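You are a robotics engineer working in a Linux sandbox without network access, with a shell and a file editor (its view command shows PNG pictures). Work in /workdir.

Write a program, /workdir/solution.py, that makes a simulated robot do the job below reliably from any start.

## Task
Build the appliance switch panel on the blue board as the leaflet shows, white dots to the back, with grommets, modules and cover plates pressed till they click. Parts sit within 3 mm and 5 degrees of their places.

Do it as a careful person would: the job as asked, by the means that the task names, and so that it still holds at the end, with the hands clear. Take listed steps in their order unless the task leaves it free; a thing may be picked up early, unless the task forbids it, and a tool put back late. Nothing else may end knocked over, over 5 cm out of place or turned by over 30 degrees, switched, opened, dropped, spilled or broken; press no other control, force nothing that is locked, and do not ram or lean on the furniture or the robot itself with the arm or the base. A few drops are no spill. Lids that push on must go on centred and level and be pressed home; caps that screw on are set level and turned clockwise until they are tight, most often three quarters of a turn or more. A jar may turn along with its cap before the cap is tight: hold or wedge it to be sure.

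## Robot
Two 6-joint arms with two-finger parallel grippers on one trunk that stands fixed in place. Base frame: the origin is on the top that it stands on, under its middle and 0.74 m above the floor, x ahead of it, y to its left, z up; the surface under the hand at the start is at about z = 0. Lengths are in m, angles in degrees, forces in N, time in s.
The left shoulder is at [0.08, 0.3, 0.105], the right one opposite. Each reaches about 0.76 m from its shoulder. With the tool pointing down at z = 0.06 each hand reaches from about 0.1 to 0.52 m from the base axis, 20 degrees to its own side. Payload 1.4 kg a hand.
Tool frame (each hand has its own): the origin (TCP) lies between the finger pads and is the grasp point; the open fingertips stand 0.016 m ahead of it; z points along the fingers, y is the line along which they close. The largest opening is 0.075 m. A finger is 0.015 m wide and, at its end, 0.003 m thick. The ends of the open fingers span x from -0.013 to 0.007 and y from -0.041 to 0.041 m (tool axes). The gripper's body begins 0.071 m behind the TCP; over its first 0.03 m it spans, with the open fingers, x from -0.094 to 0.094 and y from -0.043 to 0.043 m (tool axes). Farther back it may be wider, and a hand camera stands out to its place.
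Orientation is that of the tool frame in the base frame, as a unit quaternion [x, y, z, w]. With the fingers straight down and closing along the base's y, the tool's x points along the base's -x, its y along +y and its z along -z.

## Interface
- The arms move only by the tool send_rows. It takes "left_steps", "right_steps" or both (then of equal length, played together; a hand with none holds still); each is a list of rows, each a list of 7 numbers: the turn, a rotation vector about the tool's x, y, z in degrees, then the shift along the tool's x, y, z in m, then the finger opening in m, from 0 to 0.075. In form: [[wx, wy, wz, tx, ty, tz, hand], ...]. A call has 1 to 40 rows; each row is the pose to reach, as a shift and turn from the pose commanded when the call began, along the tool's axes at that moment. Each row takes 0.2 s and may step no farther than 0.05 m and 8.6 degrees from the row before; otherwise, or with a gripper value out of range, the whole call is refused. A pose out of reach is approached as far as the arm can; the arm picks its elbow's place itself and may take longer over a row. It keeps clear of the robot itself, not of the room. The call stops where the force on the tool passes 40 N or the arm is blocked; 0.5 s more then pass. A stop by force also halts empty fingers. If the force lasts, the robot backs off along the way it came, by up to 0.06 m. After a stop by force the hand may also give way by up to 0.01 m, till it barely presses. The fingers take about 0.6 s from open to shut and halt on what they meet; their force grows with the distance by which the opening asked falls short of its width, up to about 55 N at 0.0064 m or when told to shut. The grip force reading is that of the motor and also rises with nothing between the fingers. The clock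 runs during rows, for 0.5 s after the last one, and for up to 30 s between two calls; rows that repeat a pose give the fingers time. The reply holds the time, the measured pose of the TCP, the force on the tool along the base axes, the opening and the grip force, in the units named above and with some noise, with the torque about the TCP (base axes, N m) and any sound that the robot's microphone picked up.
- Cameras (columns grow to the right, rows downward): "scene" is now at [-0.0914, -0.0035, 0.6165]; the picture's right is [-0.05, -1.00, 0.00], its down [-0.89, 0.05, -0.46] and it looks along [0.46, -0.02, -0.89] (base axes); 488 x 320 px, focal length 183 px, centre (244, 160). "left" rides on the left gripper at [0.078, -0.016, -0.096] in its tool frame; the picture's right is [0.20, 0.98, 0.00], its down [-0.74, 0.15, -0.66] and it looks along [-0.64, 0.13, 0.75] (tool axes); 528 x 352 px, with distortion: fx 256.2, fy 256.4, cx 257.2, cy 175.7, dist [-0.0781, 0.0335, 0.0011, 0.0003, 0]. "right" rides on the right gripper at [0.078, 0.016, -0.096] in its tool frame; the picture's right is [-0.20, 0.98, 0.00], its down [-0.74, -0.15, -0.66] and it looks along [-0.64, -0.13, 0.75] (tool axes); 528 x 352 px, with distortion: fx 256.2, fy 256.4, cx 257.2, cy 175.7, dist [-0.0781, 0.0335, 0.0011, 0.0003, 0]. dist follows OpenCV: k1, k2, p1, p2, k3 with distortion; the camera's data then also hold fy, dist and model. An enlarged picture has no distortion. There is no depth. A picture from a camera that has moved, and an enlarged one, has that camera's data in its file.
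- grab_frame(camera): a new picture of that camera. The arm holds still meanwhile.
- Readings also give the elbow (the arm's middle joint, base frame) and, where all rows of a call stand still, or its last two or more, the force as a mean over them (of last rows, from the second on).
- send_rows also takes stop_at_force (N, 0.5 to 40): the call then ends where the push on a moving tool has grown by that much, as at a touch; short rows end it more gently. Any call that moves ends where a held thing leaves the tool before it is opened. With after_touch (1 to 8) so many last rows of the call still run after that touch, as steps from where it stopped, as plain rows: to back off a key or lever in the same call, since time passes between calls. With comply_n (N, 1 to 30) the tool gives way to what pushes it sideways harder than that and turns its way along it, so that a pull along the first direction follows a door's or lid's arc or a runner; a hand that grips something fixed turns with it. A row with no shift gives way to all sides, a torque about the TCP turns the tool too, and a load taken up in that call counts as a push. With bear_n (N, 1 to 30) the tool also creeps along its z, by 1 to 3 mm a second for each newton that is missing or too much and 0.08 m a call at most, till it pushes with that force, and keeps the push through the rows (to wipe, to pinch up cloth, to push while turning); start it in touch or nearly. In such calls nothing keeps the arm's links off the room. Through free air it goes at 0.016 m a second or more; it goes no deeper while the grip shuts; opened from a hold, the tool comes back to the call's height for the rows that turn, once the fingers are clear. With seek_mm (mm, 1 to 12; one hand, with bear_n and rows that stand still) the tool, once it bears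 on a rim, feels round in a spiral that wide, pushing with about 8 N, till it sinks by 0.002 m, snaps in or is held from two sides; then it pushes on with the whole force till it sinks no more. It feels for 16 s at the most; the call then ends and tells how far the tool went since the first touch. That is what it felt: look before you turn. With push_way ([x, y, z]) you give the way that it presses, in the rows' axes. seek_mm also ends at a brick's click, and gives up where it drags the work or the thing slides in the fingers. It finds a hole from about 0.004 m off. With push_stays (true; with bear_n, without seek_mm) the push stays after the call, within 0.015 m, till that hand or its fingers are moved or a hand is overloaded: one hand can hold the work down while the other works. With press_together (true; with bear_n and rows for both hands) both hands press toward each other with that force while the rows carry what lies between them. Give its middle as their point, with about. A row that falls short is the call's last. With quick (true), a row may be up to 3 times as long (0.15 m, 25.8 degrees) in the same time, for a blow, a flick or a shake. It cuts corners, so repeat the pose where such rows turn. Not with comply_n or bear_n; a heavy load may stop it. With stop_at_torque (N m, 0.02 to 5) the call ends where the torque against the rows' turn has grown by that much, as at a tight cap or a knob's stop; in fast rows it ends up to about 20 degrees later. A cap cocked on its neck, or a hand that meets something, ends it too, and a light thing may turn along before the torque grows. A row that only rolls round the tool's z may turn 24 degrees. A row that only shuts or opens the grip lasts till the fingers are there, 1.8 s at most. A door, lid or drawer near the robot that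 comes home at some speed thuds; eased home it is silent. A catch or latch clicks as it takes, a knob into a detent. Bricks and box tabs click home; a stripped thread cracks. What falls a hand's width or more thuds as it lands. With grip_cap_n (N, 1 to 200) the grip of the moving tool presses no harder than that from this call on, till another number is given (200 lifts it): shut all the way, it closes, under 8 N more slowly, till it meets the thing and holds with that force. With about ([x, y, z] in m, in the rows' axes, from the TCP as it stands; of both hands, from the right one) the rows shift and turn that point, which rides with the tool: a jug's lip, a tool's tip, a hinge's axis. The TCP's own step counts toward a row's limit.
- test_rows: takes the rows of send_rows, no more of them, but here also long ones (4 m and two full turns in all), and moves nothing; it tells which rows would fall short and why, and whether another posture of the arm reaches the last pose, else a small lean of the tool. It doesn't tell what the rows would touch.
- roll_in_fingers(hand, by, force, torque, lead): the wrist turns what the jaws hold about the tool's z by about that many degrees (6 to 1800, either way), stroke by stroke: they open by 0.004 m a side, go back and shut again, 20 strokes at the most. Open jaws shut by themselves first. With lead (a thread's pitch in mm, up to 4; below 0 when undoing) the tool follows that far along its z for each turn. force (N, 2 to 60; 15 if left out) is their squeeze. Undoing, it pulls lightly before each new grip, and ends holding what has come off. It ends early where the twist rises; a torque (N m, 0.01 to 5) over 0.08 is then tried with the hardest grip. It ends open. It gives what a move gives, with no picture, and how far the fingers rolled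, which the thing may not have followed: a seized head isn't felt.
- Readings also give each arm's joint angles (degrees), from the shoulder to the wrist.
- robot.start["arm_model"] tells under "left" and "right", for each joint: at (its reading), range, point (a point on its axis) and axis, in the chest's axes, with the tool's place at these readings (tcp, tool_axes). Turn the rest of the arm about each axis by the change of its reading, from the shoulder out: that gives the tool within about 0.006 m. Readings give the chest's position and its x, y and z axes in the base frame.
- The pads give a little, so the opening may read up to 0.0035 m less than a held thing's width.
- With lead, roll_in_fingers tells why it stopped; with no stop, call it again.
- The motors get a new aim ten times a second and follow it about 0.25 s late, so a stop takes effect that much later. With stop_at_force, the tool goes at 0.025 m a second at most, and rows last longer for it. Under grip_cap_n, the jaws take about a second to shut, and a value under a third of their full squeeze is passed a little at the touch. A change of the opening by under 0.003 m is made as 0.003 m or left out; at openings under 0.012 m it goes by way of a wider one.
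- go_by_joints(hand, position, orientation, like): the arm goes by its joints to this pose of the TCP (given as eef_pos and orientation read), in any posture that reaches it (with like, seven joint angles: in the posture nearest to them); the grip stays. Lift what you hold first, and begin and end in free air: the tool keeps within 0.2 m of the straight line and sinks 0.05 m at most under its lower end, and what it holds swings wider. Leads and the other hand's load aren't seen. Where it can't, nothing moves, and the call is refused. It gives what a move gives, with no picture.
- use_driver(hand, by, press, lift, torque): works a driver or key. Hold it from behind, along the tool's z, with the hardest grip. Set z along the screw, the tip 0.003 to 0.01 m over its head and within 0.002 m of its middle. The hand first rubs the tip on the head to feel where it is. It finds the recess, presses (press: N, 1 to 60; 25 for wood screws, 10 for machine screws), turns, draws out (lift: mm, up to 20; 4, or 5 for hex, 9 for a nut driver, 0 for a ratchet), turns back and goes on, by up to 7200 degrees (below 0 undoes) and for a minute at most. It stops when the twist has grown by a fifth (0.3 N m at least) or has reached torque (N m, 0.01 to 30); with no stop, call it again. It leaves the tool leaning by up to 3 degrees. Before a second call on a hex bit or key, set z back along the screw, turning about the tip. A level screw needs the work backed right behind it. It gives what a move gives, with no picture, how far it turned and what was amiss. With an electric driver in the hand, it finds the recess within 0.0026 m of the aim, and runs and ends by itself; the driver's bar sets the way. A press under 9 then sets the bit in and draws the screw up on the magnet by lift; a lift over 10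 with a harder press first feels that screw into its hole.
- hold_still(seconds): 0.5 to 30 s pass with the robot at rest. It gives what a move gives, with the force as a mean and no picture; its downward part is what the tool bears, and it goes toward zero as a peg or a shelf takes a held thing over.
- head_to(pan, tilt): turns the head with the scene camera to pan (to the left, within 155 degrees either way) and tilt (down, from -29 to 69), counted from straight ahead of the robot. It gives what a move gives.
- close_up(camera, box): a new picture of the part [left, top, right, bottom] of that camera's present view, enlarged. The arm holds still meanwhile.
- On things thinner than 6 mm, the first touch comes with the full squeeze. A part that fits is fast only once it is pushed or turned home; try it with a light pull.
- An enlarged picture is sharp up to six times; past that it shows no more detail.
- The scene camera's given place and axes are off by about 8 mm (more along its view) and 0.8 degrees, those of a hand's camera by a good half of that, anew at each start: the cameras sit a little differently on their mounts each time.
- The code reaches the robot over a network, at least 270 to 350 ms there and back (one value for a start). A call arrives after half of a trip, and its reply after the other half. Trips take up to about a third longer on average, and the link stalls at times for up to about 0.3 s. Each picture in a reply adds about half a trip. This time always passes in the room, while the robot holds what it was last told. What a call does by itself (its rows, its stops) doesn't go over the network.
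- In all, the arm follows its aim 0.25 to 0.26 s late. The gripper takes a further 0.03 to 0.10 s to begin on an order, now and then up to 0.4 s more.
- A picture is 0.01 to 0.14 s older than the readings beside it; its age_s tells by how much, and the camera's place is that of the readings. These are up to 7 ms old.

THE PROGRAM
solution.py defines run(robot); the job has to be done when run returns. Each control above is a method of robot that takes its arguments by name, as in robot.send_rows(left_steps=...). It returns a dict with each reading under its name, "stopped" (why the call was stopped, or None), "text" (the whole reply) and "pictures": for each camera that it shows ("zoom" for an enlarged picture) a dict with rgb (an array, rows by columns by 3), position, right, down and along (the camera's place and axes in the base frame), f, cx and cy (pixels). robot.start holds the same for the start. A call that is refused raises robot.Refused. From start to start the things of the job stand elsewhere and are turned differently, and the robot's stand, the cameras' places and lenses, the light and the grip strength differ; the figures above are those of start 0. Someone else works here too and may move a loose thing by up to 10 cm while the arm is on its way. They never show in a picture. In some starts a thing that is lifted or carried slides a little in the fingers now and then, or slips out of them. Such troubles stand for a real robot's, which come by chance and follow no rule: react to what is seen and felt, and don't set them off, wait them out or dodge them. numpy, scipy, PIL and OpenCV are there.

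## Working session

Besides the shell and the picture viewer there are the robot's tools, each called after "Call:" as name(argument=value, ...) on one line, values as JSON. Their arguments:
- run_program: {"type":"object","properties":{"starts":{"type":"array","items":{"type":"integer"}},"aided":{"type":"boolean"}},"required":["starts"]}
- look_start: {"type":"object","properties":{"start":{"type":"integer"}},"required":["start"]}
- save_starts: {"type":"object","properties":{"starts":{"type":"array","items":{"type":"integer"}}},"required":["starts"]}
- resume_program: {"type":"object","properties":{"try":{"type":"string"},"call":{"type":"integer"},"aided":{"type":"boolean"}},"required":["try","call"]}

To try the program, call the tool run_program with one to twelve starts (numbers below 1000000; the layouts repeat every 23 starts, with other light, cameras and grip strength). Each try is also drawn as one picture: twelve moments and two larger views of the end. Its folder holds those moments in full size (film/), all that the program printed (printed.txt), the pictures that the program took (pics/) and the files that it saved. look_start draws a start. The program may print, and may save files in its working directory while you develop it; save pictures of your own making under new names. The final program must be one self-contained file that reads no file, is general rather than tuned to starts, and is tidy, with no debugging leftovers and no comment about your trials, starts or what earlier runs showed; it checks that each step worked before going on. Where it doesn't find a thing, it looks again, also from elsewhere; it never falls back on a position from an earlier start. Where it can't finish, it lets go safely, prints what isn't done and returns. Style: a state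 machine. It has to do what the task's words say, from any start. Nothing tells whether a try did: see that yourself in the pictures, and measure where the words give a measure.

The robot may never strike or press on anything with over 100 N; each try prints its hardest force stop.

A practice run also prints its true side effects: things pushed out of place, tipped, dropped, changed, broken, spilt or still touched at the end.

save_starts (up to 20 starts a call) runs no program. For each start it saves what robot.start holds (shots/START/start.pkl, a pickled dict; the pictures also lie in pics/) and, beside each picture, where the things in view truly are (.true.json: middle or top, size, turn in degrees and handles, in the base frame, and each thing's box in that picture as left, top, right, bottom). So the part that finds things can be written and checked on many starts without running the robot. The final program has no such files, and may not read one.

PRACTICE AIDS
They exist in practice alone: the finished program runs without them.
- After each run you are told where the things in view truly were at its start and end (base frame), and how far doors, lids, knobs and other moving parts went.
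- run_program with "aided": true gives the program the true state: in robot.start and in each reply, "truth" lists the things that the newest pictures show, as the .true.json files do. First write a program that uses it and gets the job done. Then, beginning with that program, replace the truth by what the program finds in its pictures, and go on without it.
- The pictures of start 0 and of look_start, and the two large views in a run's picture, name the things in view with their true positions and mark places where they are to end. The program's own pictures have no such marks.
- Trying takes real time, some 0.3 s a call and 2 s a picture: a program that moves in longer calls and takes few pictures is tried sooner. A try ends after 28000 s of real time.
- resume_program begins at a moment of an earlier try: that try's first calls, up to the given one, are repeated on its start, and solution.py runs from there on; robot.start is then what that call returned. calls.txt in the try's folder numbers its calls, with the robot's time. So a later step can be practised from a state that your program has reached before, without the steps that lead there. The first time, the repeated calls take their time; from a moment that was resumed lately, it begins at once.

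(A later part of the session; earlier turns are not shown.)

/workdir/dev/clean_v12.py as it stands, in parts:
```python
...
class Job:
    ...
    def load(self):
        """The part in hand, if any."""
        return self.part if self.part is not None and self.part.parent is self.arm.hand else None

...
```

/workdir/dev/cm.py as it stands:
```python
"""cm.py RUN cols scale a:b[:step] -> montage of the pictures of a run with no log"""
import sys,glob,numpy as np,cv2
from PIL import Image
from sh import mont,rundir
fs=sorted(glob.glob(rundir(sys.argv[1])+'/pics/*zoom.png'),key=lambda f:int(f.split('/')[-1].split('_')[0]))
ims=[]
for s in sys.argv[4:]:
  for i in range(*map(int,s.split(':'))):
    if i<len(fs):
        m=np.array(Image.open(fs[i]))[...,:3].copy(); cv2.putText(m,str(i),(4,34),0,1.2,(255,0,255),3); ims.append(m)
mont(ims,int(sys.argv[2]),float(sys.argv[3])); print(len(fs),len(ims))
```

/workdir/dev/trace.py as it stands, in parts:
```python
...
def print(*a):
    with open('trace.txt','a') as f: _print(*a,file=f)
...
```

Call:
resume_program(try="051_start234", call=500)

```text
start 234: the program ran to its end; ended at 728 s after 1 calls; force stops 0; side effects: blank module is still touched; fuse module is still touched; picture: runs/052_start234/film.png
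truly, at the start (base frame, m): blue mounting board middle [0.362, -0.135, 0.033], turned -89.0 degrees; grid yoke middle [0.173, -0.013, 0.004], turned -126.0 degrees; grid yoke middle [0.308, 0.063, 0.004], turned -76.0 degrees; black fuse carrier middle [0.114, -0.177, 0.011], turned -93.0 degrees; red fuse carrier middle [0.172, -0.343, 0.011], turned -126.0 degrees; cable grommet middle [0.24, -0.445, 0.008], turned -113.0 degrees; brass cover plate middle [0.405, 0.1, 0.008], turned -97.0 degrees; cable grommet middle [0.474, -0.297, 0.008], turned -105.0 degrees; brass cover plate middle [0.49, 0.075, 0.008], turned -90.0 degrees; red switch module middle [0.413, -0.342, 0.019], turned -110.0 degrees; green switch module middle [0.194, -0.212, 0.019], turned -91.0 degrees; blue switch module middle [0.479, -0.443, 0.019], turned -73.0 degrees; yellow switch module middle [0.324, -0.391, 0.019], turned -95.0 degrees; grey blank module middle [0.386, -0.277, 0.018], turned -85.0 degrees; white fuse module middle [0.315, -0.336, 0.018], turned -61.0 degrees; white fuse module middle [0.4, -0.419, 0.018], turned -96.0 degrees
truly, at the end (base frame, m): blue mounting board middle [0.362, -0.135, 0.033], turned -89.0 degrees; grid yoke middle [0.402, -0.134, 0.06], turned -89.0 degrees; grid yoke middle [0.322, -0.135, 0.06], turned -89.0 degrees; brown fuse carrier middle [0.146, -0.406, 0.011], turned -93.0 degrees; black fuse carrier middle [0.114, -0.177, 0.011], turned -93.0 degrees; brass cover plate middle [0.405, 0.1, 0.008], turned -97.0 degrees; cable grommet middle [0.322, -0.135, 0.026], turned -18.0 degrees; brass cover plate middle [0.49, 0.075, 0.008], turned -90.0 degrees; red switch module middle [0.401, -0.092, 0.063], turned -89.0 degrees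; green switch module middle [0.402, -0.12, 0.063], turned -89.0 degrees; blue switch module middle [0.402, -0.148, 0.063], turned -89.0 degrees; yellow switch module middle [0.403, -0.176, 0.063], turned -89.0 degrees; grey blank module middle [0.321, -0.093, 0.062], turned -89.0 degrees; white fuse module middle [0.322, -0.121, 0.063], turned -89.0 degrees; walnut parquet block middle [0.23, 0.3, 0.009], turned -90.0 degrees; black sample frame middle [0.326, 0.54, 0.018], turned -90.0 degrees
9.8, -30.2, 0.0, 110.1, 74.9, 90.3, 0.2]
left_elbow: [-0.013, 0.214, 0.333]
right_eef_pos: [0.3142, -0.1163, 0.0765]
right_orientation: [-0.693, 0.717, -0.047, -0.056]
right_contact_force: [0.1, 1.8, 34.8]
right_mean force: [0.75, 0.78, 35.3]
right_wrist_torque: [0.05, -0.11, 0.0]
right_opening: 0.0353
right_grip_force: 52.9
right_joint angles: [44.2, 22.3, 0.0, 91.0, 73.2, 95.3, -43.5]
right_elbow: [0.1461, -0.2159, 0.349]
right joints allow a turn about the tool's z of: [170.0, -70.0]
chest position: [-0.0001, 0.0002, 0.1051]
chest axes: [[1.0, 0.0, 0.0004], [0.0, 1.0, -0.0001], [-0.0004, 0.0001, 1.0]]
head pan, tilt: [-27.0, 54.0]
{'stopped': None, 'clock': 726.5, 'left_eef_pos': [0.176, 0.4382, 0.1986], 'left_orientation': [-0.413, 0.884, 0.094, 0.197], 'left_contact_force': [0.3, -0.1, 0.1], 'left_mean force': [0.12, 0.18, 0.13], 'left_wrist_torque': [0.0, 0.05, -0.03], 'left_opening': 0.0749, 'left_grip_force': 0.1, 'left_joint angles': [-49.8, -30.2, 0.0, 110.1, 74.9, 90.3, 0.2], 'left_elbow': [-0.013, 0.214, 0.333], 'right_eef_pos': [0.3142, -0.1163, 0.0765], 'right_orientation': [-0.693, 0.717, -0.047, -0.056], 'right_contact_force': [0.1, 1.8, 34.8], 'right_mean force': [0.75, 0.78, 35.3], 'right_wrist_torque': [0.05, -0.11, 0.0], 'right_opening': 0.0353, 'right_grip_force':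 52.9, 'right_joint angles': [44.2, 22.3, 0.0, 91.0, 73.2, 95.3, -43.5], 'right_elbow': [0.1461, -0.2159, 0.349], "right joints allow a turn about the tool's z of": [170.0, -70.0], 'chest position': [-0.0001, 0.0002, 0.1051], 'chest axes': [[1.0, 0.0, 0.0004], [0.0, 1.0, -0.0001], [-0.0004, 0.0001, 1.0]], 'head pan, tilt': [-27.0, 54.0]}
clock: 728.3
left_eef_pos: [0.176, 0.4382, 0.1986]
left_orientation: [-0.413, 0.884, 0.094, 0.197]
left_contact_force: [-0.4, 0.3, -0.7]
left_mean force: [0.32, -0.11, 0.0]
left_wrist_torque: [0.01, 0.0, -0.02]
left_opening: 0.0749
left_grip_force: 0.0
left_joint angles: [-49.8, -30.2, 0.0, 110.1, 74.9, 90.3, 0.2]
left_elbow: [-0.013, 0.214, 0.333]
right_eef_pos: [0.3143, -0.1164, 0.0764]
right_orientation: [-0.693, 0.717, -0.047, -0.056]
right_contact_force: [0.0, 0.0, 35.6]
right_mean force: [0.07, 0.8, 35.09]
right_wrist_torque: [0.03, -0.11, -0.04]
right_opening: 0.0353
right_grip_force: 53.5
right_joint angles: [44.2, 22.3, 0.0, 91.0, 73.2, 95.3, -43.5]
right_elbow: [0.1461, -0.2159, 0.349]
chest position: [-0.0001, 0.0002, 0.1051]
chest axes: [[1.0, 0.0, 0.0004], [0.0, 1.0, -0.0001], [-0.0004, 0.0001, 1.0]]
head pan, tilt: [-27.0, 54.0]
```

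View /workdir/dev/pics/m.png

```text
The path /workdir/dev/pics/m.png does not exist. Please provide a valid path.
```

```bash
cd /workdir; cat > solution.py <<'E'
def run(robot):
    s = robot.start
    print('\n'.join(l for l in s['text'].split('\n') if not l.startswith(('left', 'chest', 'head'))))
    print([k for k in s if not k.startswith(('left', 'right'))], s.get('heard'))
E
ls runs/052_start234 runs/052_start234/film
```

```text
runs/052_start234:
calls.txt
film
film.png
printed.txt
solution.py

runs/052_start234/film:
00_0s.png
01_45s.png
02_70s.png
03_107s.png
04_136s.png
05_190s.png
06_235s.png
07_328s.png
08_405s.png
09_556s.png
10_652s.png
11_728s.png
```

Call:
resume_program(try="051_start234", call=501)

```text
start 234: the program ran to its end; ended at 728 s after 0 calls; force stops 1, the hardest at 41 N; side effects: blank module is still touched; fuse module is still touched; picture: runs/053_start234/film.png
truly, at the start (base frame, m): blue mounting board middle [0.362, -0.135, 0.033], turned -89.0 degrees; grid yoke middle [0.173, -0.013, 0.004], turned -126.0 degrees; grid yoke middle [0.308, 0.063, 0.004], turned -76.0 degrees; black fuse carrier middle [0.114, -0.177, 0.011], turned -93.0 degrees; red fuse carrier middle [0.172, -0.343, 0.011], turned -126.0 degrees; cable grommet middle [0.24, -0.445, 0.008], turned -113.0 degrees; brass cover plate middle [0.405, 0.1, 0.008], turned -97.0 degrees; cable grommet middle [0.474, -0.297, 0.008], turned -105.0 degrees; brass cover plate middle [0.49, 0.075, 0.008], turned -90.0 degrees; red switch module middle [0.413, -0.342, 0.019], turned -110.0 degrees; green switch module middle [0.194, -0.212, 0.019], turned -91.0 degrees; blue switch module middle [0.479, -0.443, 0.019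], turned -73.0 degrees; yellow switch module middle [0.324, -0.391, 0.019], turned -95.0 degrees; grey blank module middle [0.386, -0.277, 0.018], turned -85.0 degrees; white fuse module middle [0.315, -0.336, 0.018], turned -61.0 degrees; white fuse module middle [0.4, -0.419, 0.018], turned -96.0 degrees
truly, at the end (base frame, m): blue mounting board middle [0.362, -0.135, 0.033], turned -89.0 degrees; grid yoke middle [0.402, -0.134, 0.06], turned -89.0 degrees; grid yoke middle [0.321, -0.136, 0.06], turned -89.0 degrees; brown fuse carrier middle [0.146, -0.406, 0.011], turned -93.0 degrees; black fuse carrier middle [0.114, -0.177, 0.011], turned -93.0 degrees; brass cover plate middle [0.405, 0.1, 0.008], turned -97.0 degrees; cable grommet middle [0.322, -0.136, 0.026], turned -17.0 degrees; brass cover plate middle [0.49, 0.075, 0.008], turned -90.0 degrees; red switch module middle [0.401, -0.093, 0.063], turned -88.0 degrees; green switch module middle [0.401, -0.121, 0.063], turned -88.0 degrees; blue switch module middle [0.402, -0.149, 0.063], turned -89.0 degrees; yellow switch module middle [0.402, -0.177, 0.063], turned -89.0 degrees; grey blank module middle [0.321, -0.094, 0.062], turned -89.0 degrees; white fuse module middle [0.322, -0.122, 0.062], turned -89.0 degrees; walnut parquet block middle [0.23, 0.3, 0.009], turned -90.0 degrees; black sample frame middle [0.326, 0.54, 0.018], turned -90.0 degrees
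clock: 728.0
right_eef_pos: [0.3156, -0.1182, 0.0839]
right_orientation: [-0.694, 0.716, -0.053, -0.052]
right_contact_force: [0.6, 1.3, 5.8]
right_wrist_torque: [0.07, 0.05, 0.04]
right_opening: 0.0353
right_grip_force: 53.4
right_joint angles: [44.2, 21.5, 0.0, 90.4, 74.2, 96.1, -43.7]
right_elbow: [0.1441, -0.2189, 0.351]
right joints allow a turn about the tool's z of: [170.0, -70.0]
stops so far: 1, the hardest at 41 N
stopped in row 4 (right hand): the force on the tool passed its limit at 41 N (the readings are from after the stop); the commanded pose is now the measured one
['stopped', 'text', 'clock', 'chest position', 'chest axes', 'head pan, tilt', 'stops so far', 'stopped in row 4 (right hand)', 'pictures', 'arm_model'] None
```

Call:
resume_program(try="051_start234", call=502)

```text
start 234: the program ran to its end; ended at 730 s after 0 calls; force stops 1, the hardest at 41 N; side effects: blank module is still touched; fuse module is still touched; picture: runs/054_start234/film.png
truly, at the start (base frame, m): blue mounting board middle [0.362, -0.135, 0.033], turned -89.0 degrees; grid yoke middle [0.173, -0.013, 0.004], turned -126.0 degrees; grid yoke middle [0.308, 0.063, 0.004], turned -76.0 degrees; black fuse carrier middle [0.114, -0.177, 0.011], turned -93.0 degrees; red fuse carrier middle [0.172, -0.343, 0.011], turned -126.0 degrees; cable grommet middle [0.24, -0.445, 0.008], turned -113.0 degrees; brass cover plate middle [0.405, 0.1, 0.008], turned -97.0 degrees; cable grommet middle [0.474, -0.297, 0.008], turned -105.0 degrees; brass cover plate middle [0.49, 0.075, 0.008], turned -90.0 degrees; red switch module middle [0.413, -0.342, 0.019], turned -110.0 degrees; green switch module middle [0.194, -0.212, 0.019],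 turned -91.0 degrees; blue switch module middle [0.479, -0.443, 0.019], turned -73.0 degrees; yellow switch module middle [0.324, -0.391, 0.019], turned -95.0 degrees; grey blank module middle [0.386, -0.277, 0.018], turned -85.0 degrees; white fuse module middle [0.315, -0.336, 0.018], turned -61.0 degrees; white fuse module middle [0.4, -0.419, 0.018], turned -96.0 degrees
truly, at the end (base frame, m): blue mounting board middle [0.362, -0.135, 0.033], turned -89.0 degrees; grid yoke middle [0.402, -0.134, 0.06], turned -89.0 degrees; grid yoke middle [0.321, -0.136, 0.06], turned -89.0 degrees; brown fuse carrier middle [0.146, -0.406, 0.011], turned -93.0 degrees; black fuse carrier middle [0.114, -0.177, 0.011], turned -93.0 degrees; brass cover plate middle [0.405, 0.1, 0.008], turned -97.0 degrees; cable grommet middle [0.322, -0.136, 0.026], turned -17.0 degrees; brass cover plate middle [0.49, 0.075, 0.008], turned -90.0 degrees; red switch module middle [0.401, -0.093, 0.063], turned -88.0 degrees; green switch module middle [0.401, -0.121, 0.063], turned -88.0 degrees; blue switch module middle [0.402, -0.149, 0.063], turned -89.0 degrees; yellow switch module middle [0.402, -0.177, 0.063], turned -89.0 degrees; grey blank module middle [0.321, -0.094, 0.062], turned -89.0 degrees; white fuse module middle [0.322, -0.122, 0.062], turned -89.0 degrees; walnut parquet block middle [0.23, 0.3, 0.009], turned -90.0 degrees; black sample frame middle [0.326, 0.54, 0.018], turned -90.0 degrees
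clock: 729.6
right_eef_pos: [0.3158, -0.117, 0.0833]
right_orientation: [-0.694, 0.717, -0.05, -0.05]
right_contact_force: [-0.1, 1.0, 7.0]
right_mean force: [0.32, -0.44, 7.08]
right_wrist_torque: [0.11, 0.02, 0.05]
right_opening: 0.0353
right_grip_force: 52.9
right_joint angles: [44.2, 21.5, 0.0, 90.4, 73.8, 95.8, -43.6]
right_elbow: [0.1441, -0.2189, 0.351]
right joints allow a turn about the tool's z of: [170.0, -70.0]
stops so far: 1, the hardest at 41 N
['stopped', 'text', 'clock', 'chest position', 'chest axes', 'head pan, tilt', 'stops so far', 'pictures', 'arm_model'] None
```

Call:
resume_program(try="051_start234", call=499)

```text
start 234: the program ran to its end; ended at 725 s after 0 calls; force stops 0; side effects: blank module is still touched; fuse module is still touched; picture: runs/055_start234/film.png
truly, at the start (base frame, m): blue mounting board middle [0.362, -0.135, 0.033], turned -89.0 degrees; grid yoke middle [0.173, -0.013, 0.004], turned -126.0 degrees; grid yoke middle [0.308, 0.063, 0.004], turned -76.0 degrees; black fuse carrier middle [0.114, -0.177, 0.011], turned -93.0 degrees; red fuse carrier middle [0.172, -0.343, 0.011], turned -126.0 degrees; cable grommet middle [0.24, -0.445, 0.008], turned -113.0 degrees; brass cover plate middle [0.405, 0.1, 0.008], turned -97.0 degrees; cable grommet middle [0.474, -0.297, 0.008], turned -105.0 degrees; brass cover plate middle [0.49, 0.075, 0.008], turned -90.0 degrees; red switch module middle [0.413, -0.342, 0.019], turned -110.0 degrees; green switch module middle [0.194, -0.212, 0.019], turned -91.0 degrees; blue switch module middle [0.479, -0.443, 0.019], turned -73.0 degrees; yellow switch module middle [0.324, -0.391, 0.019], turned -95.0 degrees; grey blank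 module middle [0.386, -0.277, 0.018], turned -85.0 degrees; white fuse module middle [0.315, -0.336, 0.018], turned -61.0 degrees; white fuse module middle [0.4, -0.419, 0.018], turned -96.0 degrees
truly, at the end (base frame, m): blue mounting board middle [0.362, -0.135, 0.033], turned -89.0 degrees; grid yoke middle [0.402, -0.134, 0.06], turned -89.0 degrees; grid yoke middle [0.322, -0.135, 0.06], turned -89.0 degrees; brown fuse carrier middle [0.146, -0.406, 0.011], turned -93.0 degrees; black fuse carrier middle [0.114, -0.177, 0.011], turned -93.0 degrees; brass cover plate middle [0.405, 0.1, 0.008], turned -97.0 degrees; cable grommet middle [0.322, -0.135, 0.026], turned -18.0 degrees; brass cover plate middle [0.49, 0.075, 0.008], turned -90.0 degrees; red switch module middle [0.401, -0.092, 0.063], turned -89.0 degrees; green switch module middle [0.402, -0.12, 0.063], turned -89.0 degrees; blue switch module middle [0.402, -0.148, 0.063], turned -89.0 degrees; yellow switch module middle [0.403, -0.176, 0.063], turned -89.0 degrees; grey blank module middle [0.321, -0.093, 0.062], turned -89.0 degrees; white fuse module middle [0.322, -0.121, 0.063], turned -89.0 degrees; walnut parquet block middle [0.23, 0.3, 0.009], turned -90.0 degrees; black sample frame middle [0.326, 0.54, 0.018], turned -90.0 degrees
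clock: 724.7
right_eef_pos: [0.3145, -0.1168, 0.0772]
right_orientation: [-0.692, 0.718, -0.046, -0.056]
right_contact_force: [-0.1, 1.6, 29.9]
right_mean force: [0.25, 0.39, 29.9]
right_wrist_torque: [0.02, -0.1, 0.03]
right_opening: 0.0353
right_grip_force: 52.9
right_joint angles: [44.1, 22.2, 0.0, 90.9, 73.3, 95.3, -43.5]
right_elbow: [0.1461, -0.2169, 0.349]
right joints allow a turn about the tool's z of: [170.0, -70.0]
['stopped', 'text', 'clock', 'chest position', 'chest axes', 'head pan, tilt', 'pictures', 'arm_model'] None
```

```bash
cd /workdir; cp solution.py dev/probe.py; cp dev/clean_v12.py solution.py; md5sum solution.py; cd dev; export OMP_NUM_THREADS=1; cat dbg.py | head -30; python3 - <<'E'
import glob,pickle,collections,os
C=collections.Counter(); stops=[]
for f in sorted(glob.glob('/workdir/runs/*/log.pkl')):
    try: st,L=pickle.load(open(f,'rb'))
    except Exception as e: continue
    for i,(n,k,r,tag) in enumerate(L):
        if r.get('heard'): C[tag,str(r['heard'])[:90].translate(str.maketrans('','','0123456789')),bool(r.get('stopped'))]+=1
        if r.get('stopped') and 'force' in r['stopped'] and tag=='press':
            stops.append((f.split('/')[-2],i,[ (j-i,L[j][2].get('heard')) for j in range(i-2,min(i+5,len(L))) if L[j][2].get('heard')]))
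for k,v in sorted(C.items()): print(v,k)
for s in stops: print(s)
E
```

```text
893fff56236d0a4b54b87626196304bd  solution.py
import sys,pickle,time; sys.path.insert(0,'/workdir/dev')
from core import *
from sh import load,mont,rundir
np.set_printoptions(precision=2,suppress=True,linewidth=200)
U=np.r_[[1/DEG]*3,[1]*3]
def draw(view,items,scene=(),k=2,im=None):
    if im is None: im=cv2.resize((255*(view.rgb/255.)**.7).astype(np.uint8),None,fx=k,fy=k,interpolation=cv2.INTER_CUBIC)
    for sh,T in items:
        P,_,_=view.samples(sh,T,[s for s in scene if s[1] is not T])
        for x,y in np.round((view.project(P)+.5)*k-.5).astype(int): im[y,x]=(255,0,255); im[y,x+1]=(0,255,0); im[y+1,x]=(255,0,255); im[y+1,x+1]=(0,255,0)
    return im
class Fake:
    def __init__(s,run): s.start,s.log=load(run); s.i=0
    def __getattr__(s,n):
        def f(**k):
            while s.log[s.i][0]!=n: s.i+=1
            s.i+=1; s.last=s.log[s.i-1][2]; return s.last
        return f
import glob
KN={k.name:k for k in KINDS+(STAND,)}
def shape_of(n): return KN[n].shape if isinstance(n,str) else hand_shape(round(n,1))
def guess_name(f):
    n=f['shape']
    if isinstance(n,str) or 'calibrate' in f['by']: return n
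    return {220:'board',50:'yoke',59:'cover',34.6:'module',0:'grommet',24.5:'carrier',297:'leaflet'}.get(round(n,1),n)
KN['module']=FUSE
def fits(d):
    d=rundir(d); L=load(d.split('/')[-1])[1]; F=pickle.load(open(d+'/fits.pkl','rb')); V={}
    for f in F:
        f['pic']=list(L[f['i']][2]['pictures'].values())[0]; f['r']=Match(*f['r']); f['shape']=guess_name(f); f['sc']=[(shape_of(a),b) for a,b in f['scene']]; f['run']=d.split('/')[-1]Traceback (most recent call last):
  File "<stdin>", line 6, in <module>
ValueError: too many values to unpack (expected 4)
```

```bash
cd /workdir/dev; export OMP_NUM_THREADS=1; python3 - <<'E'
import glob,pickle,collections,os
C=collections.Counter(); stops=[]
for f in sorted(glob.glob('/workdir/runs/*/log.pkl')):
    try: st,L=pickle.load(open(f,'rb'))
    except Exception as e: continue
    if not L or len(L[0])!=4: continue
    for i,(n,k,r,tag) in enumerate(L):
        if r.get('heard'): C[str(tag),str(r['heard'])[:110].translate(str.maketrans('','','0123456789')),bool(r.get('stopped'))]+=1
        if r.get('stopped') and 'force' in r['stopped'] and tag=='press':
            stops.append((f.split('/')[-2],i,[ (j-i,L[j][2].get('heard')) for j in range(i-2,min(i+5,len(L))) if L[j][2].get('heard')]))
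for k,v in sorted(C.items()): print(v,k)
for s in stops: print(s)
E
```

```text
1 ('carry', 'thud', True)
3 ('grasp', 'thud', False)
4 ('insert', 'snap', False)
4 ('press', 'pop', False)
1804 ('press', 'snap', False)
1 ('press', 'snap', True)
4 ('release', 'pop', False)
1 ('release', 'pop, snap', False)
1 ('release', 'snap', False)
1 ('search', 'pop, pop', True)
1 ('search', 'thud', False)
2 ('search', 'thud', True)
('026_start0', 716, [])
('029_start37', 299, [])
('033_start48', 260, [])
('033_start48', 297, [])
('033_start48', 327, [])
('033_start50', 137, [])
('033_start50', 167, [])
('033_start50', 191, [])
('033_start50', 216, [])
('033_start50', 243, [])
('033_start50', 269, [])
('033_start50', 293, [])
('033_start50', 317, [])
('033_start50', 342, [])
('033_start50', 368, [])
('033_start50', 392, [])
('033_start50', 417, [])
('033_start50', 442, [])
('033_start50', 482, [])
('033_start50', 508, [])
('033_start53', 134, [])
('033_start53', 161, [])
('033_start53', 191, [])
('033_start53', 216, [])
('033_start53', 244, [])
('033_start53', 271, [])
('033_start53', 298, [])
('033_start53', 326, [])
('033_start53', 353, [])
('033_start53', 380, [])
('033_start53', 412, [])
('033_start53', 438, [])
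('033_start53', 463, [])
('033_start53', 491, [])
('033_start53', 517, [])
('033_start54', 140, [])
('033_start57', 172, [])
('033_start57', 198, [])
('033_start57', 221, [])
('033_start57', 249, [])
('033_start57', 273, [])
('033_start57', 298, [])
('033_start57', 325, [(0, 'snap')])
('034_start60', 328, [])
('036_start118', 864, [])
('036_start118', 896, [])
('038_start132', 845, [])
('050_start230', 849, [])
('050_start230', 890, [])
```

```bash
cd /workdir; cat > solution.py <<'E'
def show(s):
    print(s['clock'], s['right_eef_pos'], s['right_contact_force'], s['right_opening'], s.get('heard'), s['stopped'])
def run(robot):
    show(robot.start)
    show(robot.hold_still(seconds=1))
    for k in range(5):
        show(robot.send_rows(right_steps=[[0, 0, 0, 0, 0, -0.002 * i, 0] for i in (1, 2, 3)]))
E
```

```text
(no output)
```

Call:
resume_program(try="051_start234", call=501)

```text
start 234: the program ran to its end; ended at 737 s after 6 calls; force stops 1, the hardest at 41 N; side effects: blank module is still touched; fuse module is still touched; picture: runs/056_start234/film.png
truly, at the start (base frame, m): blue mounting board middle [0.362, -0.135, 0.033], turned -89.0 degrees; grid yoke middle [0.173, -0.013, 0.004], turned -126.0 degrees; grid yoke middle [0.308, 0.063, 0.004], turned -76.0 degrees; black fuse carrier middle [0.114, -0.177, 0.011], turned -93.0 degrees; red fuse carrier middle [0.172, -0.343, 0.011], turned -126.0 degrees; cable grommet middle [0.24, -0.445, 0.008], turned -113.0 degrees; brass cover plate middle [0.405, 0.1, 0.008], turned -97.0 degrees; cable grommet middle [0.474, -0.297, 0.008], turned -105.0 degrees; brass cover plate middle [0.49, 0.075, 0.008], turned -90.0 degrees; red switch module middle [0.413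, -0.342, 0.019], turned -110.0 degrees; green switch module middle [0.194, -0.212, 0.019], turned -91.0 degrees; blue switch module middle [0.479, -0.443, 0.019], turned -73.0 degrees; yellow switch module middle [0.324, -0.391, 0.019], turned -95.0 degrees; grey blank module middle [0.386, -0.277, 0.018], turned -85.0 degrees; white fuse module middle [0.315, -0.336, 0.018], turned -61.0 degrees; white fuse module middle [0.4, -0.419, 0.018], turned -96.0 degrees
truly, at the end (base frame, m): blue mounting board middle [0.361, -0.13, 0.035], turned -91.0 degrees; grid yoke middle [0.402, -0.131, 0.062], turned -91.0 degrees; grid yoke middle [0.321, -0.13, 0.063], turned -91.0 degrees; brown fuse carrier middle [0.146, -0.406, 0.011], turned -93.0 degrees; black fuse carrier middle [0.114, -0.177, 0.011], turned -93.0 degrees; brass cover plate middle [0.405, 0.1, 0.008], turned -97.0 degrees; cable grommet middle [0.321, -0.13, 0.029], turned -19.0 degrees; brass cover plate middle [0.49, 0.075, 0.008], turned -90.0 degrees; red switch module middle [0.402, -0.089, 0.064], turned -90.0 degrees; green switch module middle [0.402, -0.117, 0.064], turned -90.0 degrees; blue switch module middle [0.402, -0.145, 0.064], turned -91.0 degrees; yellow switch module middle [0.401, -0.173, 0.064], turned -90.0 degrees; grey blank module middle [0.322, -0.088, 0.065], turned -91.0 degrees; white fuse module middle [0.322, -0.116, 0.065], turned -91.0 degrees; walnut parquet block middle [0.23, 0.3, 0.009], turned -90.0 degrees; black sample frame middle [0.326, 0.54, 0.018], turned -90.0 degrees
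728.0 [0.3156, -0.1182, 0.0839] [0.6, 1.3, 5.8] 0.0353 None stopped in row 4 (right hand): the force on the tool passed its limit at 41 N (the readings are from after the stop); the commanded pose is now the measured one
729.8 [0.3159, -0.1175, 0.0835] [-1.0, 0.3, 4.5] 0.0353 None None
731.2 [0.3154, -0.1178, 0.0839] [-0.2, -2.6, 0.1] 0.0353 None None
732.7 [0.3151, -0.1176, 0.0844] [-0.5, -2.8, -3.9] 0.0353 None None
734.1 [0.3154, -0.1165, 0.0853] [0.1, -1.8, -6.1] 0.0353 snap None
735.5 [0.316, -0.1143, 0.0867] [-1.0, -2.4, -9.3] 0.0353 None None
737.0 [0.3166, -0.1118, 0.0889] [-1.1, -3.3, -9.1] 0.0353 None None
```

```bash
cd /workdir; cp dev/clean_v12.py solution.py
```

```text
(no output)
```

```bash
cd /workdir/dev; export OMP_NUM_THREADS=1; grep -c close_up /workdir/runs/051_start234/calls.txt; awk '$1<=490' /workdir/runs/051_start234/calls.txt | grep -c close_up; n=$(awk '$1<=490' /workdir/runs/051_start234/calls.txt | grep -c close_up); python3 cm.py 051:234 2 1.0 $((n-3)):$((n+1)); for r in 034 035 036 037 038 039 040 041 042 043 044 045 046 048 049 050; do for d in /workdir/runs/${r}_start*; do [ -f $d/trace.txt ] && awk -v d=$(basename $d) '/\] approach/{a=$0} /does not click/{print d, a}' $d/trace.txt; done; done | cut -c1-140
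```

```text
422
131
422 4
034_start60 [289 t464] approach green switch at [ 288. -287.   -0.] side 0 lean 0
036_start118 [824 t1310] approach brass cover at [477. 101.  -0.] side 180 lean 19
036_start118 [824 t1310] approach brass cover at [477. 101.  -0.] side 180 lean 19
038_start132 [796 t1245] approach brass cover at [269. 121.   0.] side 0 lean 6
050_start230 [806 t901] approach white fuse at [ 322. -492.    0.] side 0 lean 10
050_start230 [806 t901] approach white fuse at [ 322. -492.    0.] side 0 lean 10
```

```bash
cd /workdir; cat src/25_parts.py; cat src/70_planner.py
```

```text
# ---------------------------------------------------------------- parts and leaflet

# face: the flat pattern by which a thing is spotted; patch: where its colour is read;
# top: its height; waist: its width and length where it is gripped; grip: how high the fingertips hold it;
# hover, entry, seat: the height of its underside where it is clear of the board, starts to fit, and is home;
# bar: the width of a frame's short sides; host: the part that it fits into;
# coats: other colours than its own, each with the height that it reaches to;
# to_find, to_keep: how well a picture has to support its edges for it to be found, and to be taken as still there.
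Kind = namedtuple('Kind', 'name shape face patch colours top '
                          'waist grip hover entry seat clicks bar host coats to_find to_keep',
                  defaults=[None] * 8 + [(), 0.6, 0.58])


def patch(z, xs, ys):
    return np.array([(x, y, z) for x in xs for y in ys])


def yoke_face():
    face = Shape().rect(140, 50, YOKE_TOP)
    for x in COLUMNS:
        face.rect(25.5, 36.3, YOKE_TOP, x)
    return face


BOARD = Kind('board', board_shape(),
             Shape().rect(200, 220, PLATE_TOP).rect(69, 20, PLATE_TOP, y=-94.2).rect(111, 14.3, PLATE_TOP, y=96.5),
             patch(PLATE_TOP, (-92, 92), range(-100, 101, 25)), ('slate',), 66, to_find=0.65, to_keep=0.5)
STAND = Kind('leaflet', stand_shape(), None, None, ('white',), 260, to_find=0.66, to_keep=0.55)
GROMMET = Kind('grommet', grommet_shape(), Shape().ring(27, 15), circle(19, 15), ('black',), 15,
               waist=(27, 27), grip=11, hover=68, entry=BOX_FLOOR, seat=BOX_FLOOR - 6, clicks=True)
YOKE = Kind('yoke', yoke_shape(), yoke_face(), patch(YOKE_TOP, range(-60, 61, 15), (-21.5, 21.5)), ('steel',), YOKE_TOP,
            waist=(140, 50), grip=3, hover=80, entry=66, seat=BOX_RIM, clicks=False, bar=15.3)
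MODULE_BODY = (FLANGE_LOW, 'steel')
MODULE_FIT = dict(waist=(23.7, 35.6), hover=90, entry=BOX_RIM + YOKE_TOP, seat=BOX_RIM + YOKE_TOP - FLANGE_LOW,
                  clicks=True, host=YOKE)
SWITCH = Kind('switch', module_shape((23.7, 35.4), 30.4).block(19.7, 31.1, 30.4, 37.4).ring(7.2, 37.4, y=9),
              Shape().rect(19.7, 31.1, 37.4), patch(37.4, (-6.5, 6.5), range(0, 13, 2)),
              ('red', 'green', 'blue', 'yellow'), 37.4, grip=27, coats=(MODULE_BODY, (30.4, 'white')), **MODULE_FIT)
BLANK = Kind('blank', module_shape((23.5, 35.6), 34.8), Shape().rect(23.5, 35.6, 34.8),
             patch(34.8, (-6, 0, 6), (-11, 0, 11)), ('grey',), 34.8,
             grip=28, coats=(MODULE_BODY,), to_find=0.66, **MODULE_FIT)
FUSE = Kind('fuse', module_shape((23.9, 35.9), 35).rect(15.25, 26.25, 35),
            Shape().rect(23.9, 35.9, 35).rect(15.25, 26.25, 35), patch(35, (-9.8, 9.8), range(-15, 16, 5)),
            ('white',), 35, grip=28, coats=(MODULE_BODY,), to_find=0.66, **MODULE_FIT)
CARRIER = Kind('carrier', carrier_shape(), Shape().rect(18.5, 28.3, 22),
               patch(22, (-5, 0, 5), (-10, -8, 8, 10)), ('brown', 'black', 'red'), 22,
               waist=(18.5, 28.3), grip=16, hover=97, entry=FUSE.seat + 35, seat=FUSE.seat + 35 - 12.6,
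               clicks=False, host=FUSE, coats=((12.6, 'brass'),), to_find=0.7)
COVER = Kind('cover', cover_shape(), Shape().rect(152, 59, COVER_TOP).rect(*WINDOW, COVER_TOP),
             patch(COVER_TOP, (-70, -63, 63, 70), range(-20, 21, 10)), ('brass',), COVER_TOP,
             waist=(152, 59), grip=6, hover=97, entry=68, seat=BOX_RIM, clicks=True, bar=19.6)
KINDS = (BOARD, COVER, YOKE, FUSE, SWITCH, GROMMET, CARRIER, BLANK)      # the easiest to tell come first
DOT = circle(3.5, SWITCH.top, y=9)
# The A with which each carrier's rating ends, in pixels of a quarter mm.
STROKES = np.array([[(3, 22), (12, 3), (21, 22), (18, 17), (6, 17)]])
LETTER = cv2.GaussianBlur(cv2.polylines(np.zeros((26, 24), np.float32), STROKES, False, 1, 3), (0, 0), 1)
ON_ITS_HEAD = shift(z=21) @ turn(x=180)         # a grommet turned over about its flange, which looks much the same

# Red, green and blue as shares of the mat's.
COLOURS = dict(slate=(0.51, 0.59, 0.65), black=(0.31, 0.3, 0.3), steel=(0.55, 0.55, 0.55), grey=(1.1, 1.08, 1.07),
               white=(1.8, 1.76, 1.7), brown=(0.73, 0.51, 0.36), red=(1.22, 0.36, 0.31), green=(0.47, 0.85, 0.52),
               blue=(0.42, 0.58, 0.97), yellow=(1.6, 1.28, 0.28), brass=(1.05, 0.82, 0.36))

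Step = namedtuple('Step', 'kind colour x y')
LEAFLET = (
    [Step(GROMMET, 'black', 0, y) for y in (BACK, FRONT)]
    + [Step(YOKE, 'steel', 0, y) for y in (BACK, FRONT)]
    + [Step(SWITCH, colour, x, BACK) for colour, x in zip(('red', 'green', 'blue', 'yellow'), COLUMNS)]
    + [Step(BLANK, 'grey', COLUMNS[0], FRONT)]
    + [Step(FUSE, 'white', x, FRONT) for x in COLUMNS[1:]]
    + [Step(CARRIER, colour, x, FRONT) for colour, x in zip(('brown', 'black', 'red'), COLUMNS[1:])]
    + [Step(COVER, 'brass', 0, y) for y in (BACK, FRONT)]
)
# ---------------------------------------------------------------- planner

# hold: the tool's pose in the part's axes; width: of the part there; opening: of the fingers before and after.
Grip = namedtuple('Grip', 'hold width opening')
# goal: the part's pose on the board, or on the table if it is only put down for a better hold.
Plan = namedtuple('Plan', 'grip goal on_board')
HOVER = 22.0            # how high over its hold the hand takes its last look
LEANS = (0, 6, 12, 18, 24, 30, 36, -10, -20, -30, -37, -44, -50)
STEEPEST = 62           # the most that the hand leans to take a fallen part
# The room round the hand, and how much wider than the part it opens.
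MARGINS = ((3, 12), (1.2, 12), (1.2, 7), (0.2, 12), (0.2, 7), (0.2, 4))
AT_FOOT = 110.0         # within this distance of its foot, the arm gets at a part from few sides
WRIST_LIMIT = (-412, 185)       # y from the board, and z; below both, the wrist may meet the things on the next bench
IN_VIEW = np.array([-25, 0, 150])       # a point of the tool that its camera sees well past the fingers


def hold(kind, side, lean, along=0.0):
    """The tool's pose in a part's axes. At side 0 the camera is on its right; the hand leans that way."""
    tips = shift(along, 0, kind.grip + 6 * abs(np.sin(lean * DEG)))
    return tips @ turn(z=side) @ turn(x=180) @ turn(y=-lean) @ shift(z=-FINGERTIP)


def holds(kind, easy=False):
    """The ways to hold a standing part, with its width between the fingers, the best first; easy ones are upright."""
    sides = range(0, 360, 15) if kind is GROMMET else (0, 180, 270, 90) if kind.shape.small else (0, 180)
    ways = itertools.product(sides, LEANS[:2] if easy else LEANS, (0,) if easy or kind.shape.small else (0, 25, 50))
    ways = sorted(ways, key=lambda way: abs(way[1]) + 0.6 * way[2] + 20 * (way[0] % 180 == 90))
    found = [(hold(kind, side, lean, along), kind.waist[0 if side % 180 == 90 else 1]) for side, lean, along in ways]
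    if kind.bar and not easy:
        ways = itertools.product(LEANS, (90, 270), (-1, 1))
        found += [(hold(kind, side, lean, end * (kind.waist[0] - kind.bar) / 2), kind.bar) for lean, side, end in ways]
    return found


def askew_holds(kind):
    """As holds, but steep and across the corners, for a part whose sides face the wrong way."""
    if kind is GROMMET or not kind.shape.small:
        return []
    ways = itertools.product((15, -15, 30, -30), (0, 180, 270, 90), (-37, -44, -50))
    grasps = [hold(kind, side + skew, lean) for skew, side, lean in ways]
    return [(grasp, np.abs(grasp[:2, 1]) @ kind.waist) for grasp in grasps]


def handles(kind):
    """The boxes by which a part can be held any way up: their poses, with y from finger to finger, and sizes."""
    x, y, z = *2 * kind.shape.extent, kind.top
    if kind.shape.small:
        yaws = range(30, 180, 30) if kind is GROMMET else (90,)
        boxes = [(turn(), (x, y, z)), (turn(x=90), (x, z, y))] + [(turn(z=yaw), (y, x, z)) for yaw in yaws]
    else:
        boxes = [(shift(along), (40, y, z)) for along in (0, -45, 45)]
    if kind is COVER:
        boxes += [(shift(end * (x - COVER_WALL) / 2) @ turn(z=90), (y, COVER_WALL, z)) for end in (-1, 1)]
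    return [(raised(pose, z / 2), np.array(size)) for pose, size in boxes]


def odd_holds(kind, pose):
    """As holds, for a part that lies at this pose. The best bite deep and need little lean to take and right it."""
    ways = [(lean_of(grasp) / 2 - 10, grasp, width) for grasp, width in holds(kind)]
    for (box, size), side, angle in itertools.product(handles(kind), (0, 180), range(0, 360, 15)):
        axes = turn(y=angle) @ turn(z=side)
        depth = 0.5 / np.abs(axes[:3, 2] / size).max()      # of the box's middle, along the fingers
        ways += [(cost, box @ axes @ shift(z=bite - depth - FINGERTIP), size[1])
                 for cost, bite in ((0, min(depth + 4, 20)), (12, 10), (30, 5))]
    left_over = 90 * (tilt(pose) > 125)         # what lies on its head is first turned on its side
    ways.sort(key=lambda way: way[0] + max(lean_of(pose @ way[1]), lean_of(way[1]) - left_over))
    return [(grasp, width) for _, grasp, width in ways if lean_of(pose @ grasp) < STEEPEST]


def attitudes(shape, grasp):
    """The poses in which a part held so can meet the table: upright, or on a corner with the fingers side by side."""
    for up in [np.array([0, 0, 1])] + [-(grasp @ turn(y=lean))[:3, 2] for lean in range(-75, 76, 15)]:
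        corner = shape.corners[np.argmin(shape.corners @ up)]
        yield shift(*corner[:2]) @ inv(facing(up)) @ shift(*-corner)


def lean_of(tool):
    return 180 - tilt(tool)


def outline(shape, z):
    """Points all round a shape, at this height."""
    corners = rectangle(*2 * shape.extent, z)
    return np.concatenate([np.linspace(corners[i - 1], corners[i], 10) for i in range(4)])


def backed(tool, distance):
    return tool @ shift(z=-distance)


def rotated(choices, count):
    """The choices, with so many of the first moved to the end."""
    choices = iter(choices)
    first = list(itertools.islice(choices, count))
    return itertools.chain(choices, first)


class Planner:
    """Chooses holds and routes that the arm can reach and that keep clear of things.

    For each way that was blocked, it passes over some of the best places to put a part down.
    """

    def __init__(self, arm, world, blocks=0):
        self.arm, self.world, self.blocks = arm, world, blocks

    def obstacles(self, but=None, robot_berth=0):
        """For each thing in the way its shape, the inverse of its pose and the berth to give it."""
        x, y, _ = self.arm.linkage.base
        fixed = [(POST, np.eye(4), robot_berth), (ARM_FOOT, shift(-x, -y), robot_berth), (ARM_FOOT, shift(-x, y), 40),
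                 (NEXT_BENCH, shift(y=-self.world.line), 0)]
        return fixed + [(thing.kind.shape, inv(thing.pose), 10 * (thing.kind is STAND))
                        for thing in self.world.things if thing.seen and thing is not but]

    @staticmethod
    def clearance(pose, spheres, obstacles, floor=-3):
        points, radii = apply(pose, spheres[:, :3]), spheres[:, 3]
        gap = (points[:, 2] - radii).min() - floor
        for shape, back, berth in obstacles:
            local = apply(back, points)
            near = np.abs(local[:, :2]).max(1) - radii < shape.extent.max() + berth + 20
            if near.any():
                gap = min(gap, (shape.distance(local[near]) - radii[near]).min() - berth)
        return gap

    def reaches(self, tool, before, opening, obstacles, room):
        """Whether the hand can come straight to this pose from the one before, with this much room."""
        if (apply(shift(y=-self.world.line) @ tool, WRIST)[1:] < WRIST_LIMIT).all():
            return False
        if any(self.arm.linkage.solve(pose, margin=4) is None for pose in (before, tool)):
            return False
        spheres = hand_spheres(opening, self.arm.camera.offset)
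        way = (tool + share * (before - tool) for share in np.linspace(0, 1.5, 6))
        clear = all(self.clearance(pose, spheres, obstacles) > room for pose in way)
        return clear and self.spares_itself(tool, before, opening, 2 + 4 * room)

    def spares_itself(self, tool, before, opening, margin):
        """Whether the arm can get down to these poses and up again, even if they turn out that much closer in."""
        linkage = self.arm.linkage
        way = min(linkage.outward(tool), tool[:3, 3] * (1, 1, 0), key=norm)
        if norm(way) > CLOSE_IN:
            return True
        tool, before = (shift(*-margin * way / norm(way)) @ pose for pose in (tool, before))
        poses = [linkage.lifted(before, rise) for rise in (96, 64, 32, 16, 0)]
        poses += [linkage.lifted(tool, rise) for rise in (0, 16, 32)]
        path = [linkage.solve_leaning(pose) for pose in poses]
        if any(joints is None for joints in path):
            return False
        self.try_opening(opening)
        return self.arm.allows(path)

    def try_opening(self, opening):
        """Sets the fingers to this opening, if they are empty and have room."""
        arm = self.arm
        if abs(arm.asked - opening) > 2 and not any(thing.parent is arm.hand for thing in self.world.things):
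            if self.clearance(arm.hand.pose, hand_spheres(opening, arm.camera.offset), self.obstacles()) > 3:
                arm.grip(opening)

    def takes(self, ways, pose, obstacles, margins=MARGINS):
        """The grips, of these ways to hold it, with which a part can be taken from this pose."""
        for (room, spare), (grasp, width) in itertools.product(margins, ways):
            if self.reaches(pose @ grasp, backed(pose @ grasp, HOVER), width + spare, obstacles, room):
                yield Grip(grasp, width, width + spare)

    def grips(self, part):
        """The grips with which a part can be taken from where it is."""
        kind, pose, obstacles = part.kind, part.pose, self.obstacles(part)
        if part.fallen:
            return self.takes(odd_holds(kind, pose), pose, obstacles + [(kind.shape, inv(pose), -2)])
        at_foot = norm(self.arm.linkage.outward(pose)) < AT_FOOT
        return self.takes(holds(kind) + (askew_holds(kind) if at_foot else []), pose, obstacles)

    def fitting(self, kind, grips, seat, obstacles):
        """A plan that puts a part home with one of these grips, or None."""
        seats = [seat @ turn(z=yaw) for yaw in range(0, 360, 30)] if kind is GROMMET else [seat]
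        for grip in grips:
            too_high = apply(grip.hold, TIPS)[2] - kind.grip
            if grip.width in kind.waist and lean_of(grip.hold) < 21 and -2.3 < too_high < 3.5:
                for goal in sorted(seats, key=lambda goal: abs(heading(goal @ grip.hold))):
                    tool = self.world.board.pose @ goal @ grip.hold
                    if self.reaches(tool, raised(tool, kind.entry - kind.seat + 6), grip.width + 3, obstacles, 0.2):
                        return Plan(grip, goal, True)
        return None

    def free_places(self, part, obstacles, yaws=(-90, -65, -115), room=12):
        """Poses on the table with room round them, the nearest first."""
        rim = np.insert(outline(part.kind.shape, 15), 3, 0, axis=1)
        grid = itertools.product(range(180, 470, 30), self.world.line + np.arange(-345, 260, 30))
        spots = [part.pose[:2, 3], *np.array(list(grid))]
        for x, y in sorted(spots, key=lambda spot: norm(spot - part.pose[:2, 3])):
            for yaw in yaws:
                pose = shift(x, y) @ turn(z=yaw)
                far_enough = norm(self.arm.linkage.outward(pose)) > CLOSE_IN
                if far_enough and self.clearance(pose, rim, obstacles, floor=-np.inf) > room:
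                    yield pose

    def resting(self, grips, places, obstacles):
        """A plan that puts a part down at one of these places with one of these grips, or None.

        Where the part is left on its side, the hand also has to get at it leaning the other way.
        """
        for grip, pose in itertools.product(grips, places):
            tool = pose @ grip.hold
            ways = [(tool, raised(tool, 16)), (tool, backed(tool, HOVER))]
            if tilt(pose) > 30:
                facing_it = shift(*apply(tool, TIPS)) @ turn(z=180) @ frame(tool[:3, :3]) @ shift(*-TIPS)
                ways.append((facing_it, backed(facing_it, HOVER)))
            if all(self.reaches(*way, grip.opening, obstacles, 1.2) for way in ways):
                return Plan(grip, pose, False)
        return None

    def righting(self, part, grips, fitter):
        """A plan that puts a part down as nearly upright as can be, well within the fitter's reach, or None."""
        def awkward(place):
            return abs(norm(fitter.arm.linkage.outward(place)) - 300) // 40 + 3 * (norm(place[:2, 3]) < CLOSE_IN + 30)

        obstacles, camera = self.obstacles(part), self.arm.camera.offset
        ways = [(tilt(pose) + 2 * rank, grip, pose) for rank, grip in enumerate(itertools.islice(grips, 16))
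                for pose in attitudes(part.kind.shape, grip.hold)
                if self.clearance(pose @ grip.hold, hand_spheres(grip.opening, camera), []) > 1.2]
        places = self.free_places(part, obstacles, sorted(range(-240, 91, 30), key=lambda yaw: abs(yaw + 90)), room=20)
        places = list(rotated(sorted(places, key=awkward)[:400], 50 * self.blocks))
        plans = (self.resting([grip], (place @ pose for place in places), obstacles)
                 for _, grip, pose in sorted(ways, key=lambda way: way[0]))
        return next(filter(None, plans), None)

    def plan(self, part, grips, seat, fitter):
        """Puts a part home with one of these grips, or else down where the fitter's planner finds it easy."""
        if part.fallen:
            return self.righting(part, grips, fitter)
        kind, obstacles = part.kind, self.obstacles(part)
        grips, spare = itertools.tee(grips)
        plan = self.fitting(kind, grips, seat, obstacles) if self.arm is fitter.arm and part.found else None
        grips = list(itertools.islice(spare, 8)) if plan is None else []
        if grips:
            easy = holds(kind, easy=True)
            places = (pose for pose in self.free_places(part, obstacles)
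                      if fitter.fitting(kind, fitter.takes(easy, pose, obstacles, MARGINS[:1]), seat, obstacles))
            plan = self.resting(grips, rotated(itertools.islice(places, 30), 5 * self.blocks), obstacles)
            plan = plan or self.righting(part, grips, fitter)
        return plan

    def vantages(self, point):
        """Joint readings from which the camera has a close view of a point, each from another side.

        The hand keeps its distance from the arm's foot, and sees a point that is closer in to one side.
        """
        linkage, place = self.arm.linkage, shift(*point)
        x, y, _ = linkage.outward(place)
        place = place @ turn(z=np.arctan2(y, x) / DEG) @ shift(max(CLOSE_IN - np.hypot(x, y), 0))
        poses = [place @ turn(z=side) @ turn(x=180) @ shift(*-IN_VIEW) for side in (90, 270, 180, 135, 225)]
        return [joints for joints in (linkage.solve_leaning(pose, IN_VIEW) for pose in poses) if joints is not None]

    def rising(self, joints, upright):
        """Joint readings that lead up from these: straight up, if that is asked for, and on by the shoulder."""
        linkage = self.arm.linkage
        pose = linkage.truly(joints)[0]
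        straight = (linkage.solve_leaning(linkage.lifted(pose, rise)) for rise in range(16, 161, 16) if upright)
        leg = [joints, *itertools.takewhile(lambda higher: higher is not None, straight)]
        tipped = [leg[-1] - (0, back, 0, 0, 0, 0) for back in np.radians([5, 10, 15, 20])]
        return leg + [higher for higher in tipped if higher[1] > -35 * DEG]

    def route(self, goal, opening, load):
        """The joint readings that lead up, and those that lead across and down to a pose or to given readings."""
        arm = self.arm
        spheres = hand_spheres(max(arm.opening, opening), arm.camera.offset)
        if load is not None:
            rim = apply(load.offset, np.r_[outline(load.kind.shape, 0), outline(load.kind.shape, load.kind.top)])
            spheres = np.r_[spheres, np.c_[rim, np.zeros(len(rim))]]

        def free(path, obstacles, room):
            scattered = np.array(path)[np.argsort(np.arange(-1, len(path) - 1) * 0.618 % 1)]
            poses = (arm.linkage.truly(joints)[0] for joints in scattered)
            return all(self.clearance(pose, spheres, obstacles, floor=30) > room for pose in poses)

        def ways():
            # rolled: the share of the wrist's roll that is done by half way
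            for berth, rolled, room in itertools.product((0, -12), (0.5, 1, 0), (14, 3)):
                obstacles = self.obstacles(load, berth)
                heights = ([i for i, joints in enumerate(leg) if free([joints], obstacles, room)]
                           for leg in (ups, downs))
                for i, j in sorted(itertools.product(*heights), key=norm):
                    midway = ups[i] + (downs[j] - ups[i]) * np.r_[[0.5 if rolled == 0.5 else 1 - rolled] * 5, rolled]
                    across = np.r_[steps(ups[i], midway), steps(midway, downs[j])]
                    if free(across, obstacles, room):
                        yield across, ups[1:i + 1], [midway, *downs[j::-1]]

        end = goal if goal.ndim == 1 else arm.linkage.solve_leaning(goal)
        ups, downs = self.rising(arm.joints, True), [] if end is None else self.rising(end, goal.ndim > 1)
        for across, up, onward in itertools.islice(ways(), 40):
            if arm.allows(across[::len(across) // 30 + 1]):
                return up, onward
        raise NoWay('there is no free way')


def steps(start, end):
    return np.linspace(start, end, int(np.abs(end - start).max() / (2.5 * DEG)) + 2)
```

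View /workdir/dev/pics/m.png

```text
The path /workdir/dev/pics/m.png does not exist. Please provide a valid path.
```

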